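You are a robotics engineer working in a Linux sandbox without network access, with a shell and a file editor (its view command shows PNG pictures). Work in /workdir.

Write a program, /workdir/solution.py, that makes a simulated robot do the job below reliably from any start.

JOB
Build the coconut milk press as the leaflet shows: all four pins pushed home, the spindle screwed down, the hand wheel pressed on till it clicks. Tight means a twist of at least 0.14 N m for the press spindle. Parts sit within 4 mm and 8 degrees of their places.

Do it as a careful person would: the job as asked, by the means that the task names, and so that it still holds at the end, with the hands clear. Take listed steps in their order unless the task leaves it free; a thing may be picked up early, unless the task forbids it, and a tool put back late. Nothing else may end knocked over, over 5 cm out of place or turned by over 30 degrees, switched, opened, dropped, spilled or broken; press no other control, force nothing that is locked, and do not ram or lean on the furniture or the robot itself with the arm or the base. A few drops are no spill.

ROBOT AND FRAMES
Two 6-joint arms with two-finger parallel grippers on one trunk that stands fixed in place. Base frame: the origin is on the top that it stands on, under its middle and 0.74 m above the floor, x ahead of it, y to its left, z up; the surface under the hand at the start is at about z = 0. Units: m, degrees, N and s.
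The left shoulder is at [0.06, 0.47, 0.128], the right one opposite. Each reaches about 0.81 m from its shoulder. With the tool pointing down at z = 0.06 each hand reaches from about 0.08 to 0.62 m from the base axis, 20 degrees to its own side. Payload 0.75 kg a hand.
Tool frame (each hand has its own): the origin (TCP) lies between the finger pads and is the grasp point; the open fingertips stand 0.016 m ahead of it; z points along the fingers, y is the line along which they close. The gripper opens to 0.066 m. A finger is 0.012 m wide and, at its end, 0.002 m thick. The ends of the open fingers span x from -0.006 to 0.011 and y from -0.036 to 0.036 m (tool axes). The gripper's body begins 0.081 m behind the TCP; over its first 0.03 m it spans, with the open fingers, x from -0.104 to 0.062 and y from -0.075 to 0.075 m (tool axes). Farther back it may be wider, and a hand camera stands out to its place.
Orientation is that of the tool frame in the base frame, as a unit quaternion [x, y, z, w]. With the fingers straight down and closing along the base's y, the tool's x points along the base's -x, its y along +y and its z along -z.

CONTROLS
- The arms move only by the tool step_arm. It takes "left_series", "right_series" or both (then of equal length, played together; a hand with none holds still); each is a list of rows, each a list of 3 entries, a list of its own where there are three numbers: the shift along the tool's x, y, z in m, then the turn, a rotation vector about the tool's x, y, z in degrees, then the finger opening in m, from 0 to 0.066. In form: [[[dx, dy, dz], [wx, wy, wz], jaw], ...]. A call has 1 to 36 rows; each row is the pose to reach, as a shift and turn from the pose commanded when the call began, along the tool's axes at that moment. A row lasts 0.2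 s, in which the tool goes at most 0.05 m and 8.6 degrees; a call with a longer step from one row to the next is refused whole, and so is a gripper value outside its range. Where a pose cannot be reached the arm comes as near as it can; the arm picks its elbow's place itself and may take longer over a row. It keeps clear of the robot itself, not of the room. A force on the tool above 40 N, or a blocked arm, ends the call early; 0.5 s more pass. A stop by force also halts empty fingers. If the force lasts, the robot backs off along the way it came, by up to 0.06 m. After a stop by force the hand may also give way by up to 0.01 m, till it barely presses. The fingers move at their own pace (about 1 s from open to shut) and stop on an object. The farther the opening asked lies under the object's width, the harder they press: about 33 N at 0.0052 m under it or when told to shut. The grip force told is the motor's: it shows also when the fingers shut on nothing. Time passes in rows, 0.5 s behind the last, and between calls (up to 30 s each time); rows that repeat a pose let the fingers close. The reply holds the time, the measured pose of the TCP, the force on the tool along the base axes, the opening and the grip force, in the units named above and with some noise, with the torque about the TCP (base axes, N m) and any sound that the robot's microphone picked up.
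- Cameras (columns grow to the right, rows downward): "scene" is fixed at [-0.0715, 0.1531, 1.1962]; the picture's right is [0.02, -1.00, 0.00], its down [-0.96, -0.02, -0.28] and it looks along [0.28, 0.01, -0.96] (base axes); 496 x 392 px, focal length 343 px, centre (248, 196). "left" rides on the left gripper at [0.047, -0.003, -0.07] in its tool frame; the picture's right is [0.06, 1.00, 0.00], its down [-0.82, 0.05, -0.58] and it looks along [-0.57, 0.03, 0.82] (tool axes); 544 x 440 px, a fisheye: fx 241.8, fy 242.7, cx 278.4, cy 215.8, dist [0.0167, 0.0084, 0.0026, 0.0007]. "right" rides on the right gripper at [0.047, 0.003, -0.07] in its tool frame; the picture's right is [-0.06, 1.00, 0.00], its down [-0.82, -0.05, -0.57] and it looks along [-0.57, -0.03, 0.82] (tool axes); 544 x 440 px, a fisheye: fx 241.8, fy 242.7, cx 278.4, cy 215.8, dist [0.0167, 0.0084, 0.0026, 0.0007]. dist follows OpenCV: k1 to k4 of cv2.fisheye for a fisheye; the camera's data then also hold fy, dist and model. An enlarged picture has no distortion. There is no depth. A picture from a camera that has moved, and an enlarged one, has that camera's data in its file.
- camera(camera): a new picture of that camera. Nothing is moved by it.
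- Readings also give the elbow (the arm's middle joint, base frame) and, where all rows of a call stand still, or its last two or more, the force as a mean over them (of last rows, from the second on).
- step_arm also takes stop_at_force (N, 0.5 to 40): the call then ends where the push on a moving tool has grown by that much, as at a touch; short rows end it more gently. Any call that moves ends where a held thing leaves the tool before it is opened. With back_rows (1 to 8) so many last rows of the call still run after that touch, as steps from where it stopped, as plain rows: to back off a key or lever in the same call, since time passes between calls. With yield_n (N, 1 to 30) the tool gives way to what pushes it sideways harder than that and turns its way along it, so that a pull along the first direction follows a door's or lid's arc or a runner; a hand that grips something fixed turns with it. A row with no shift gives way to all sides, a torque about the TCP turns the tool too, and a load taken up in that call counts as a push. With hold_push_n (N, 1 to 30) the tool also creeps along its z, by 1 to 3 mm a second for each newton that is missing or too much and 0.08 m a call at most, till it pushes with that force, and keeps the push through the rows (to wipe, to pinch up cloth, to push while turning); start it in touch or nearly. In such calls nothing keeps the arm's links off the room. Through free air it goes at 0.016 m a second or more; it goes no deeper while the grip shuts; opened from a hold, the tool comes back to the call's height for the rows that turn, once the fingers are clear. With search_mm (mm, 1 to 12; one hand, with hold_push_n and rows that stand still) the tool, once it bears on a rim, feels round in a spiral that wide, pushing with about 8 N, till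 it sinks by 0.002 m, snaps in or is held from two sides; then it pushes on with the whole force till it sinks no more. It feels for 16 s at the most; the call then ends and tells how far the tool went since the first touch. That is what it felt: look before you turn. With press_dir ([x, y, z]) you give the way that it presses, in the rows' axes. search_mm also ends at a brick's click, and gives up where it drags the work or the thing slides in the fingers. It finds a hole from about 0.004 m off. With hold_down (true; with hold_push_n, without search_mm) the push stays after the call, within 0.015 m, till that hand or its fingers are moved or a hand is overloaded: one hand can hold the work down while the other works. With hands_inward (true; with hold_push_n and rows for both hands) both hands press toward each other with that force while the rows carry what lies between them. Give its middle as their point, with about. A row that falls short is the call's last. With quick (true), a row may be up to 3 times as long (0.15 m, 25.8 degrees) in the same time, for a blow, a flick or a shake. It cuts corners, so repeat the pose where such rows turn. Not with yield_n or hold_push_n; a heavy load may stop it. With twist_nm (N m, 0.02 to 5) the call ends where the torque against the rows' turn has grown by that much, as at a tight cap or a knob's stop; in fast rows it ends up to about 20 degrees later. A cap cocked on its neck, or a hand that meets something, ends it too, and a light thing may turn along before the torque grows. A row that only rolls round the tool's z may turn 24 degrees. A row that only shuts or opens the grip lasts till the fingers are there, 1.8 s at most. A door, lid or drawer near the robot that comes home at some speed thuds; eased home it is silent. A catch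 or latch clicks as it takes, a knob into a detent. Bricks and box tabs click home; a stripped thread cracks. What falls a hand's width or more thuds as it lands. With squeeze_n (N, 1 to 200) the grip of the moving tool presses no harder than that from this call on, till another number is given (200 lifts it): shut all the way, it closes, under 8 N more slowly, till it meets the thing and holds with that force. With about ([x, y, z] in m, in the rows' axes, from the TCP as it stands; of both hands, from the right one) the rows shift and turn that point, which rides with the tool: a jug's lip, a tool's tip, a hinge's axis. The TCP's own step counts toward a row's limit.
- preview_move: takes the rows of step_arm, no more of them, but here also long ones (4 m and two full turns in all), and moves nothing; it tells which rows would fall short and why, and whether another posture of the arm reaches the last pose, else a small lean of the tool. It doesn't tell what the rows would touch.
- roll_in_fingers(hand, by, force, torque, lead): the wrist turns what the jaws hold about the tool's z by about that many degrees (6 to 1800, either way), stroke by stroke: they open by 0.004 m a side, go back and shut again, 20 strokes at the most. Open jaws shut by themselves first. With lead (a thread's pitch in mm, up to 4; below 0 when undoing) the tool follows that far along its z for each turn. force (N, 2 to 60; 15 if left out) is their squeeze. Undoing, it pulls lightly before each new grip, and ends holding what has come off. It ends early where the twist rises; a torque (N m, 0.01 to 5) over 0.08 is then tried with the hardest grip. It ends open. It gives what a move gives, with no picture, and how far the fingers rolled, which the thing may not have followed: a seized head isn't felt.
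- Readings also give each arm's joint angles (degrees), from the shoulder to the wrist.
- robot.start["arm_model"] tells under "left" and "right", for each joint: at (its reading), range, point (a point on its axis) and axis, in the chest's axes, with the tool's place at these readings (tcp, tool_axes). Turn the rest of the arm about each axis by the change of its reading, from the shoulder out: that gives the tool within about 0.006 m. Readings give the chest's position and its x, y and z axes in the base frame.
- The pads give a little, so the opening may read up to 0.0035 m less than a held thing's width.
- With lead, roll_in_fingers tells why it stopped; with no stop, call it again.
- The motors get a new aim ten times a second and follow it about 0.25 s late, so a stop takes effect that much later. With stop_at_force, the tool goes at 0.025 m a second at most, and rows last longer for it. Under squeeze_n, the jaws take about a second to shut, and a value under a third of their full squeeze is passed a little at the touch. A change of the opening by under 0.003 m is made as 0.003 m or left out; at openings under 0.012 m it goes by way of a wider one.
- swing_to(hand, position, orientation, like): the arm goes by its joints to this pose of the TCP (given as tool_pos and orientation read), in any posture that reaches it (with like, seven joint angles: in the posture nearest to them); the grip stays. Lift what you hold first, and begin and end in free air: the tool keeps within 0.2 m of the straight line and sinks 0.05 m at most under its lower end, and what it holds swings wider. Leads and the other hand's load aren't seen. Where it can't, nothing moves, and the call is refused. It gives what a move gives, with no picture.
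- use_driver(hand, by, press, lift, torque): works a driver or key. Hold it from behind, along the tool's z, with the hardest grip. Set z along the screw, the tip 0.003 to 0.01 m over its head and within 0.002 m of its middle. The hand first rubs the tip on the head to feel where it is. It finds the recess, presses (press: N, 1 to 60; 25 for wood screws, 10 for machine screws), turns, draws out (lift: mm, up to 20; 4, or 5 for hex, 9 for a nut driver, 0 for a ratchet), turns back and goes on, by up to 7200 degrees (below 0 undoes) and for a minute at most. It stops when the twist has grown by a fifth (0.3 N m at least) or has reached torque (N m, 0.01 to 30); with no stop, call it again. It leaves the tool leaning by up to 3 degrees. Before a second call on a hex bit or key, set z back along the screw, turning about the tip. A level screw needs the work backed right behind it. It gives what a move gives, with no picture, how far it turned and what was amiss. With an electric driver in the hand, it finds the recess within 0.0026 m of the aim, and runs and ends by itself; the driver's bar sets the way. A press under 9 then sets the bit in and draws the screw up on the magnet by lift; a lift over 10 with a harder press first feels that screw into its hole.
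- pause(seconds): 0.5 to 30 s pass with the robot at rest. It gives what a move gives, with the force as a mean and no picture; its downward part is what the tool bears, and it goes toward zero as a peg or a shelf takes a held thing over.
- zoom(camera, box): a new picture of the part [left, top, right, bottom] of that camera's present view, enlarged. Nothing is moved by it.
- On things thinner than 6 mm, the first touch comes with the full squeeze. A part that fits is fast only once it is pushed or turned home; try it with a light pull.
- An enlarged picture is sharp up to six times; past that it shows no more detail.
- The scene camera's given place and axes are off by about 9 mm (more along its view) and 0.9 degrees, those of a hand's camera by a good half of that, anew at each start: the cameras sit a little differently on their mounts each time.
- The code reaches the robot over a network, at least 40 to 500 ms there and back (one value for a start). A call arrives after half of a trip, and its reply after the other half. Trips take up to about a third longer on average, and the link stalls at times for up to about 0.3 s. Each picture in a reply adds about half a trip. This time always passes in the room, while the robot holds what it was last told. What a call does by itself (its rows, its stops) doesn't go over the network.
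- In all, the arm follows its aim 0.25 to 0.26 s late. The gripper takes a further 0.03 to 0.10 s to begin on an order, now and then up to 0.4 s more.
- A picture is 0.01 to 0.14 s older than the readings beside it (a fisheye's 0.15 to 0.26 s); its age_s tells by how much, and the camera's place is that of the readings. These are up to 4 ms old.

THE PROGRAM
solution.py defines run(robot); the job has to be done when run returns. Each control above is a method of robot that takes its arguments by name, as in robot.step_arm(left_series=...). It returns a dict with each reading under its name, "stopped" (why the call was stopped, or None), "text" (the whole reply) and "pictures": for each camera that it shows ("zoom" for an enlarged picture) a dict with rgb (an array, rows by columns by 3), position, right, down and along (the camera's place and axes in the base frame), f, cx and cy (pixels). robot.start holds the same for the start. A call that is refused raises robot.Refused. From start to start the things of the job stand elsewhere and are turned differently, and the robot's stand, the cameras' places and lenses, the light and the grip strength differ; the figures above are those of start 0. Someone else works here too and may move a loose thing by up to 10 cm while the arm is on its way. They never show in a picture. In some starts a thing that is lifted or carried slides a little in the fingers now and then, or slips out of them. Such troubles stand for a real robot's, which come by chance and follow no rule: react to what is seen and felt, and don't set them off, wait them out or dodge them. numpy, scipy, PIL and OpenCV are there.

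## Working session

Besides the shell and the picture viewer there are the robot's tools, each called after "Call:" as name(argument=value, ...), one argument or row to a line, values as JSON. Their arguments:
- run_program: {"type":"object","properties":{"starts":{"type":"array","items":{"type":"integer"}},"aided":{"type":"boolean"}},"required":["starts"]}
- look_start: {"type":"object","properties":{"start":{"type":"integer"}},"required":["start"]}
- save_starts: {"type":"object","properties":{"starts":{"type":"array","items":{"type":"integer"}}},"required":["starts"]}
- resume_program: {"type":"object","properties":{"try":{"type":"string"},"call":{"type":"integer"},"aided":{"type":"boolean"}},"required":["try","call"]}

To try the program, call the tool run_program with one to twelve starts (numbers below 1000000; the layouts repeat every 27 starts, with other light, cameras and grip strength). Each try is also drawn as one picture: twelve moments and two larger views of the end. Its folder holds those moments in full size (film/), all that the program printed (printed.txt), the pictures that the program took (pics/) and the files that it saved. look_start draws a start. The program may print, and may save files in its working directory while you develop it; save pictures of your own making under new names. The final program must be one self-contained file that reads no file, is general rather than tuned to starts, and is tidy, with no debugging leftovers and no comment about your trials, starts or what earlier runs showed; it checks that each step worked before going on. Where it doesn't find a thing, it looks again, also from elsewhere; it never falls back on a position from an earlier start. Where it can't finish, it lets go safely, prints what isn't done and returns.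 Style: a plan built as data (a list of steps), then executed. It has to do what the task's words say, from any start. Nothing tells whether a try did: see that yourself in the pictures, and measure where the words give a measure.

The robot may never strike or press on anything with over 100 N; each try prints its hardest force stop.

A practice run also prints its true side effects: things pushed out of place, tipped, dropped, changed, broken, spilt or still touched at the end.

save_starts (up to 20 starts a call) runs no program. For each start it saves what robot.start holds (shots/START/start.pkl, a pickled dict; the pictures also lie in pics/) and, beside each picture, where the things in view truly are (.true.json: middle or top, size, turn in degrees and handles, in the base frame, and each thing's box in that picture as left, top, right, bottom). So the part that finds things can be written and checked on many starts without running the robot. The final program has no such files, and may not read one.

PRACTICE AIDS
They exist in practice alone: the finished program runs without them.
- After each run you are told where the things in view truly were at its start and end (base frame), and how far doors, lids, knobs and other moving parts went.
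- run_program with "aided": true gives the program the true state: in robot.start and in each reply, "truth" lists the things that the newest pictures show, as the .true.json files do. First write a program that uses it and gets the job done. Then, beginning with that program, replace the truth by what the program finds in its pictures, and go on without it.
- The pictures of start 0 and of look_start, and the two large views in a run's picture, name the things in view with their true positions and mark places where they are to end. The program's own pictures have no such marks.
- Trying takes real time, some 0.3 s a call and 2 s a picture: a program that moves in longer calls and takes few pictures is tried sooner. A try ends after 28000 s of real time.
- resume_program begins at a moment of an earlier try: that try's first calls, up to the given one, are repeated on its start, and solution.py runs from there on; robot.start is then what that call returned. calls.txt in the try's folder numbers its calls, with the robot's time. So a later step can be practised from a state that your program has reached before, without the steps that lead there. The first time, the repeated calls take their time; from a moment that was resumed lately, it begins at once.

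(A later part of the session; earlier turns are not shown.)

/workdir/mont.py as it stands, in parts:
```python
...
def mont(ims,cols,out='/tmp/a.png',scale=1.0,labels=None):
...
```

Call:
run_program(
  starts=[0,1,5,8],
  aided=true,
)

```text
start 0: the program ran to its end; ended at 174 s after 145 calls; force stops 0; side effects: none; picture: runs/006_start0/film.png
truly, at the start (base frame, m): steel cup middle [0.164, 0.137, 0.017], turned 15.0 degrees; spouted drip pan middle [0.347, -0.009, 0.011], turned -46.0 degrees; drain disc middle [0.403, -0.174, 0.015], turned 22.0 degrees; perforated sleeve middle [0.179, -0.164, 0.029], turned -28.0 degrees; wooden plunger middle [0.586, 0.549, 0.035], turned 103.0 degrees; pine upright middle [0.566, 0.434, 0.086], turned -36.0 degrees; pine upright middle [0.348, 0.638, 0.086], turned 127.0 degrees; cross beam middle [0.415, 0.362, 0.016], turned -4.0 degrees; cross pin middle [0.211, 0.566, 0.014], turned -69.0 degrees; cross pin middle [0.224, 0.532, 0.014], turned -69.0 degrees; cross pin middle [0.237, 0.499, 0.014], turned -69.0 degrees; cross pin middle [0.25, 0.465, 0.014], turned -69.0 degrees; press spindle middle [0.162, 0.287, 0.013], turned 162.0 degrees; hand wheel middle [0.396, 0.568, 0.015], turned -165.0 degrees; steel spindle middle [0.385, -0.445, 0.085], turned -90.0 degrees; toothed fin middle [0.253, -0.464, 0.032], turned 180.0 degrees
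truly, at the end (base frame, m): steel cup middle [0.164, 0.137, 0.017], turned 15.0 degrees; spouted drip pan middle [0.347, -0.009, 0.011], turned -46.0 degrees; drain disc middle [0.403, -0.174, 0.015], turned 22.0 degrees; perforated sleeve middle [0.179, -0.164, 0.029], turned -28.0 degrees; wooden plunger middle [0.586, 0.549, 0.035], turned 103.0 degrees; pine upright middle [0.566, 0.434, 0.086], turned -36.0 degrees; pine upright middle [0.348, 0.638, 0.086], turned 127.0 degrees; cross beam middle [0.415, 0.362, 0.016], turned -4.0 degrees; cross pin middle [0.211, 0.566, 0.014], turned -69.0 degrees; cross pin middle [0.224, 0.532, 0.014], turned -69.0 degrees; cross pin middle [0.237, 0.499, 0.014], turned -69.0 degrees; cross pin middle [0.25, 0.465, 0.014], turned -69.0 degrees; press spindle middle [0.162, 0.287, 0.013], turned 162.0 degrees; hand wheel middle [0.396, 0.568, 0.015], turned -165.0 degrees; steel spindle middle [0.385, -0.445, 0.085], turned -90.0 degrees; toothed fin middle [0.253, -0.464, 0.032], turned 180.0 degrees
left [ 0.1  -1.56  0.04 -0.15 -0.38  0.41]
left [-0.11 -0.02 -0.6   0.23  0.11 -0.07]
left [ 0.07 -1.32 -0.31  0.11 -0.05  0.28]
left [ 0.07  0.09 -0.8  -0.11  0.2  -0.08]
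left [ 0.08 -0.32 -0.51  0.05  0.03  0.22]
left [ 0.11 -0.19 -0.67 -0.2   0.21  0.2 ]
left [ 0.26 -1.39 -0.06 -0.5  -0.14  0.51]
left [ 0.02 -0.05 -0.76 -0.09  0.2  -0.07]
left [ 0.08 -2.08  0.16 -0.11 -0.4   0.15]
left [ 0.2  -0.22 -0.52 -0.32  0.09  0.11]
left [-0.04 -2.12 -0.07  0.03 -0.19 -0.15]
left [ 0.03 -1.64 -0.27  0.08  0.12 -0.09]
left [ 0.24 -1.73  0.06 -0.36 -0.35  0.51]
left [-0.02 -1.23 -0.6   0.31  0.21 -0.09]
left [-0.02 -0.14 -0.51  0.02 -0.01  0.15]
left [-0.06 -0.19 -0.54  0.08 -0.1  -0.13]
right [-0.16 -0.39 -0.4   0.3  -0.81 -0.18]
right [ 0.29 -0.08 -1.04 -0.53  0.34  0.33]
right [-0.24 -0.28 -0.76  0.45  0.05 -0.31]
right [-0.16 -2.16 -0.1   0.23 -0.24 -0.01]
right [ 0.15 -0.14 -1.08 -0.15  0.35  0.11]
right [-0.09 -2.03 -0.03 -0.05 -0.37  0.31]
right [ 0.1  -0.05 -1.08 -0.11  0.35 -0.31]
right [ 0.12 -0.38 -0.2   0.14 -0.38  0.12]
right [-0.11 -2.18 -0.09 -0.03  0.07 -0.22]
right [ 0.23 -0.13 -1.1  -0.26  0.52  0.34]
right [-0.16 -2.17 -0.1   0.14 -0.23  0.05]
right [ 0.21 -0.19 -0.9  -0.26  0.3   0.22]
right [-0.26 -1.41 -0.27  0.49  0.06  0.08]
right [ 0.13 -0.3  -0.67 -0.06 -0.08  0.32]
right [-0.16 -2.18 -0.2   0.48 -0.    0.28]
right [ 0.06 -2.03  0.02  0.29 -0.33 -0.4 ]

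start 1: the program ran to its end; ended at 211 s after 145 calls; force stops 0; side effects: none; picture: runs/006_start1/film.png
truly, at the start (base frame, m): steel cup middle [0.317, -0.297, 0.017], turned 131.0 degrees; spouted drip pan middle [0.429, -0.122, 0.011], turned -93.0 degrees; drain disc middle [0.453, -0.27, 0.015], turned -27.0 degrees; perforated sleeve middle [0.243, -0.152, 0.029], turned -3.0 degrees; wooden plunger middle [0.442, 0.534, 0.035], turned -132.0 degrees; pine upright middle [0.513, 0.145, 0.086], turned -172.0 degrees; pine upright middle [0.297, 0.467, 0.086], turned -169.0 degrees; cross beam middle [0.349, 0.251, 0.016], turned -1.0 degrees; cross pin middle [0.264, 0.418, 0.014], turned -88.0 degrees; cross pin middle [0.265, 0.382, 0.014], turned -88.0 degrees; cross pin middle [0.267, 0.346, 0.014], turned -88.0 degrees; cross pin middle [0.268, 0.31, 0.014], turned -88.0 degrees; press spindle middle [0.591, 0.291, 0.013], turned -23.0 degrees; hand wheel middle [0.149, 0.342, 0.015], turned -87.0 degrees; steel spindle middle [0.385, -0.545, 0.085], turned -90.0 degrees; brass back plate middle [0.435, -0.395, 0.02], turned 0.0 degrees
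truly, at the end (base frame, m): steel cup middle [0.317, -0.297, 0.017], turned 131.0 degrees; spouted drip pan middle [0.429, -0.122, 0.011], turned -93.0 degrees; drain disc middle [0.453, -0.27, 0.015], turned -27.0 degrees; perforated sleeve middle [0.243, -0.152, 0.029], turned -3.0 degrees; wooden plunger middle [0.442, 0.534, 0.035], turned -132.0 degrees; pine upright middle [0.513, 0.145, 0.086], turned -172.0 degrees; pine upright middle [0.297, 0.467, 0.086], turned -169.0 degrees; cross beam middle [0.349, 0.251, 0.016], turned -1.0 degrees; cross pin middle [0.264, 0.418, 0.014], turned -88.0 degrees; cross pin middle [0.265, 0.382, 0.014], turned -88.0 degrees; cross pin middle [0.267, 0.346, 0.014], turned -88.0 degrees; cross pin middle [0.268, 0.31, 0.014], turned -88.0 degrees; press spindle middle [0.591, 0.291, 0.013], turned -23.0 degrees; hand wheel middle [0.149, 0.342, 0.015], turned -87.0 degrees; steel spindle middle [0.385, -0.545, 0.085], turned -90.0 degrees; toothed fin middle [0.253, -0.488, 0.032], turned 180.0 degrees
left [ 0.09 -0.13 -0.8  -0.15 -0.11  0.15]
left [-0.1  -0.25 -0.52  0.42  0.02 -0.16]
left [ 0.06 -0.26 -0.64  0.    0.21 -0.1 ]
left [ 0.27 -1.69  0.   -0.31 -0.17  0.32]
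left [-0.09  0.05 -1.32  0.1   0.68  0.03]
left [ 0.09 -2.05 -0.15 -0.12 -0.1   0.03]
left [-0.21 -0.56 -0.35  0.27 -0.05  0.22]
left [ 0.01 -2.21  0.23  0.05 -0.39 -0.1 ]
left [ 0.09 -1.98  0.24 -0.16 -0.52  0.03]
left [-0.12 -1.46 -0.16  0.35 -0.02 -0.08]
left [ 0.16  0.03 -1.12 -0.23  0.56  0.11]
left [-0.12 -0.38 -0.46 -0.01  0.02 -0.44]
left [ 0.2  -0.92 -0.09 -0.3  -0.22  0.31]
left [-0.07 -0.12 -0.6  -0.26 -0.03 -0.21]
left [-0.22 -0.08 -0.82  0.22  0.2   0.05]
left [-0.12 -1.71  0.15  0.39 -0.43 -0.09]
right [ 0.14 -0.22 -0.8  -0.19 -0.15  0.1 ]
right [ 0.05 -0.31 -0.81  0.02  0.23  0.2 ]
right [-0.14 -2.15 -0.02  0.04 -0.07 -0.43]
right [ 0.11 -0.25 -0.9  -0.23  0.19  0.03]
right [-0.11 -1.67  0.09  0.33 -0.37 -0.33]
right [ 0.03 -0.45 -0.65 -0.01  0.09 -0.15]
right [ 0.01 -2.29 -0.17  0.05 -0.01 -0.11]
right [ 0.16 -2.41  0.31 -0.16 -0.49  0.22]
right [ 0.16 -0.54 -0.53 -0.04 -0.1  -0.08]
right [ 0.14 -2.05  0.19 -0.38 -0.38  0.22]
right [-0.03 -0.23 -0.87 -0.12  0.25 -0.07]
right [-0.01 -0.34 -0.18 -0.13  0.02  0.12]
right [-0.21 -1.43  0.05  0.46 -0.26 -0.14]
right [ 0.12 -0.12 -1.05 -0.25  0.29 -0.44]
right [-0.15 -1.7  -0.01  0.08 -0.36 -0.  ]
right [ 0.07 -1.17 -0.02  0.17 -0.27 -0.02]

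start 5: the program ran to its end; ended at 213 s after 145 calls; force stops 0; side effects: none; picture: runs/006_start5/film.png
truly, at the start (base frame, m): steel cup middle [0.135, 0.037, 0.017], turned 2.0 degrees; spouted drip pan middle [0.359, -0.133, 0.011], turned -73.0 degrees; drain disc middle [0.387, -0.281, 0.015], turned -103.0 degrees; perforated sleeve middle [0.21, -0.163, 0.029], turned -14.0 degrees; wooden plunger middle [0.451, 0.561, 0.035], turned -14.0 degrees; pine upright middle [0.518, 0.153, 0.086], turned 120.0 degrees; pine upright middle [0.468, 0.474, 0.086], turned 115.0 degrees; cross beam middle [0.151, 0.236, 0.016], turned -91.0 degrees; cross pin middle [0.257, 0.451, 0.014], turned -98.0 degrees; cross pin middle [0.252, 0.415, 0.014], turned -98.0 degrees; cross pin middle [0.248, 0.379, 0.014], turned -98.0 degrees; cross pin middle [0.243, 0.344, 0.014], turned -98.0 degrees; press spindle middle [0.608, 0.255, 0.013], turned -84.0 degrees; hand wheel middle [0.559, 0.449, 0.015], turned -151.0 degrees; steel spindle middle [0.385, -0.545, 0.085], turned -90.0 degrees; brass back plate middle [0.435, -0.395, 0.02], turned 0.0 degrees
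truly, at the end (base frame, m): steel cup middle [0.135, 0.037, 0.017], turned 2.0 degrees; spouted drip pan middle [0.359, -0.133, 0.011], turned -73.0 degrees; drain disc middle [0.387, -0.281, 0.015], turned -103.0 degrees; perforated sleeve middle [0.21, -0.163, 0.029], turned -14.0 degrees; wooden plunger middle [0.451, 0.561, 0.035], turned -14.0 degrees; pine upright middle [0.518, 0.153, 0.086], turned 120.0 degrees; pine upright middle [0.468, 0.474, 0.086], turned 115.0 degrees; cross beam middle [0.151, 0.236, 0.016], turned -91.0 degrees; cross pin middle [0.257, 0.451, 0.014], turned -98.0 degrees; cross pin middle [0.252, 0.415, 0.014], turned -98.0 degrees; cross pin middle [0.248, 0.379, 0.014], turned -98.0 degrees; cross pin middle [0.243, 0.344, 0.014], turned -98.0 degrees; press spindle middle [0.608, 0.255, 0.013], turned -84.0 degrees; hand wheel middle [0.559, 0.449, 0.015], turned -151.0 degrees; steel spindle middle [0.385, -0.545, 0.085], turned -90.0 degrees; toothed fin middle [0.253, -0.488, 0.032], turned 180.0 degrees
left [ 0.14  0.16 -0.97 -0.32 -0.01  0.35]
left [-0.18 -1.89  0.01  0.45  0.04 -0.39]
left [ 0.04 -0.06 -0.69 -0.03  0.16 -0.13]
left [-0.01 -1.85 -0.11 -0.11 -0.26  0.15]
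left [-0.21 -0.68  0.15  0.21 -0.37 -0.34]
left [ 0.01 -2.44  0.12  0.12 -0.36  0.21]
left [-0.21 -0.27 -0.56  0.23  0.12  0.1 ]
left [-0.07 -2.31  0.06  0.   -0.37 -0.33]
left [ 0.09 -2.03 -0.12 -0.16 -0.2   0.26]
left [-0.25 -1.72 -0.05  0.31  0.07 -0.51]
left [ 0.1  -0.27 -0.54 -0.21  0.01  0.1 ]
left [-0.18 -0.13 -0.79  0.33  0.24 -0.14]
left [ 0.01 -2.14  0.18  0.33 -0.35  0.04]
left [-0.15 -1.36  0.04  0.02 -0.48 -0.51]
left [-0.1  -0.11 -0.52  0.16 -0.33 -0.19]
left [ 0.09 -0.03 -0.65 -0.36  0.15  0.09]
right [ 0.04 -0.17 -0.84 -0.23 -0.19  0.01]
right [-0.09 -0.35 -0.55  0.02  0.18 -0.48]
right [ 0.08 -0.33 -0.6   0.15  0.08  0.07]
right [-0.14 -2.21 -0.16  0.18 -0.18 -0.2 ]
right [ 0.06 -0.14 -0.85 -0.05  0.17  0.26]
right [-0.2  -1.57 -0.07  0.44 -0.19 -0.4 ]
right [ 0.09 -0.12 -1.05 -0.23  0.34 -0.05]
right [-0.06 -2.34 -0.18  0.11 -0.04 -0.05]
right [-0.02 -2.46  0.21  0.22 -0.52 -0.01]
right [ 0.21 -0.23 -0.82 -0.24  0.18 -0.14]
right [ 0.17 -2.28  0.41 -0.58 -0.56  0.17]
right [-0.04 -0.36 -0.65  0.03  0.15 -0.17]
right [-0.09 -0.38 -0.34  0.09 -0.05  0.29]
right [-0.01 -1.63 -0.01 -0.09 -0.43  0.65]
right [ 0.13 -0.12 -0.93 -0.41  0.33 -0.43]
right [-0.13 -1.7  -0.21 -0.03 -0.05 -0.51]

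start 8: the program ran to its end; ended at 187 s after 145 calls; force stops 0; side effects: none; picture: runs/006_start8/film.png
truly, at the start (base frame, m): steel cup middle [0.204, -0.064, 0.017], turned -137.0 degrees; spouted drip pan middle [0.395, -0.123, 0.011], turned -111.0 degrees; drain disc middle [0.445, -0.262, 0.015], turned 2.0 degrees; perforated sleeve middle [0.24, -0.258, 0.029], turned -79.0 degrees; wooden plunger middle [0.187, 0.215, 0.035], turned -169.0 degrees; pine upright middle [0.129, 0.133, 0.086], turned 42.0 degrees; pine upright middle [0.16, 0.361, 0.086], turned -60.0 degrees; cross beam middle [0.387, 0.273, 0.016], turned 1.0 degrees; cross pin middle [0.27, 0.461, 0.014], turned -94.0 degrees; cross pin middle [0.268, 0.425, 0.014], turned -94.0 degrees; cross pin middle [0.266, 0.389, 0.014], turned -94.0 degrees; cross pin middle [0.263, 0.353, 0.014], turned -94.0 degrees; press spindle middle [0.381, 0.496, 0.013], turned -11.0 degrees; hand wheel middle [0.507, 0.483, 0.015], turned -101.0 degrees; steel spindle middle [0.385, -0.545, 0.085], turned -90.0 degrees; brass back plate middle [0.435, -0.395, 0.02], turned 0.0 degrees
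truly, at the end (base frame, m): steel cup middle [0.204, -0.064, 0.017], turned -137.0 degrees; spouted drip pan middle [0.395, -0.123, 0.011], turned -111.0 degrees; drain disc middle [0.445, -0.262, 0.015], turned 2.0 degrees; perforated sleeve middle [0.24, -0.258, 0.029], turned -79.0 degrees; wooden plunger middle [0.187, 0.215, 0.035], turned -169.0 degrees; pine upright middle [0.129, 0.133, 0.086], turned 42.0 degrees; pine upright middle [0.16, 0.361, 0.086], turned -60.0 degrees; cross beam middle [0.387, 0.273, 0.016], turned 1.0 degrees; cross pin middle [0.27, 0.461, 0.014], turned -94.0 degrees; cross pin middle [0.268, 0.425, 0.014], turned -94.0 degrees; cross pin middle [0.266, 0.389, 0.014], turned -94.0 degrees; cross pin middle [0.263, 0.353, 0.014], turned -94.0 degrees; press spindle middle [0.381, 0.496, 0.013], turned -11.0 degrees; hand wheel middle [0.507, 0.483, 0.015], turned -101.0 degrees; steel spindle middle [0.385, -0.545, 0.085], turned -90.0 degrees; toothed fin middle [0.253, -0.488, 0.032], turned 180.0 degrees
left [ 0.08 -0.07 -0.74 -0.12 -0.24 -0.05]
left [-0.25 -0.94 -0.62  0.51  0.13 -0.34]
left [ 0.25 -0.01 -0.85 -0.2   0.35 -0.08]
left [ 0.1  -1.66 -0.28 -0.19  0.08  0.1 ]
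left [-0.21  0.13 -1.26  0.22  0.45 -0.06]
left [ 0.21 -2.29 -0.07 -0.05 -0.03  0.04]
left [-0.13 -0.37 -0.55 -0.06  0.02  0.3 ]
left [-0.08 -2.41  0.35  0.01 -0.56  0.01]
left [ 0.17 -2.11  0.18 -0.25 -0.42  0.29]
left [-0.18 -1.72 -0.05  0.26  0.14 -0.28]
left [ 0.12 -1.1   0.13 -0.31 -0.42  0.03]
left [-0.17 -0.2  -0.64  0.02  0.13  0.12]
left [-0.21 -0.27 -0.6   0.33  0.06  0.14]
left [-0.15 -1.1  -0.08  0.15 -0.36 -0.36]
left [-0.22  0.06 -0.76  0.4  -0.15 -0.31]
left [ 0.12 -0.04 -0.78 -0.24  0.23 -0.08]
right [ 0.11 -0.28 -0.66 -0.17  0.    0.02]
right [-0.11 -0.3  -0.62  0.07  0.06  0.  ]
right [ 0.13 -0.51 -0.31 -0.04 -0.2   0.33]
right [-0.03 -2.17 -0.14 -0.06 -0.09 -0.05]
right [ 0.14 -0.36 -0.61 -0.27  0.03  0.32]
right [-0.06 -1.66 -0.2   0.01  0.06  0.16]
right [ 0.12 -0.59 -0.24 -0.21 -0.31  0.22]
right [-0.13 -2.35 -0.26  0.21 -0.01 -0.32]
right [ 0.16 -2.36 -0.08 -0.1  -0.1   0.41]
right [ 0.17 -0.34 -0.61 -0.08  0.1  -0.17]
right [ 0.02 -2.18  0.01 -0.14 -0.35 -0.02]
right [-0.01 -0.34 -0.52 -0.23 -0.1  -0.11]
right [-0.15 -0.25 -0.06  0.12 -0.14  0.24]
right [-0.06 -1.66  0.07  0.3  -0.14  0.06]
right [ 0.14 -0.33 -0.57 -0.29 -0.11 -0.22]
right [-0.1  -1.52 -0.46  0.01  0.26 -0.07]
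```

```bash
cd /workdir; for s in 0 1 5 8; do cp $(ls -d runs/*_start$s | tail -1)/log.pkl data/cal$s.pkl; done; python3 -c "
import pickle,mont
L=pickle.load(open('data/cal0.pkl','rb'))
def m(idx,out,c=3,s=1):mont.mont([L[i]['pic']['rgb'][:,:,::-1] for i in idx],c,out,s,[f'{i} {L[i][\"tag\"]} {L[i][\"read\"][\"left_width\"]}' for i in idx])
import numpy as np
for l in L[:-1]: l['pic']['rgb']=(255*(l['pic']['rgb']/255)**0.6).astype(np.uint8)
m([1,2,3,7,8,9],'/tmp/a.png')
"
```

```text
(no output)
```

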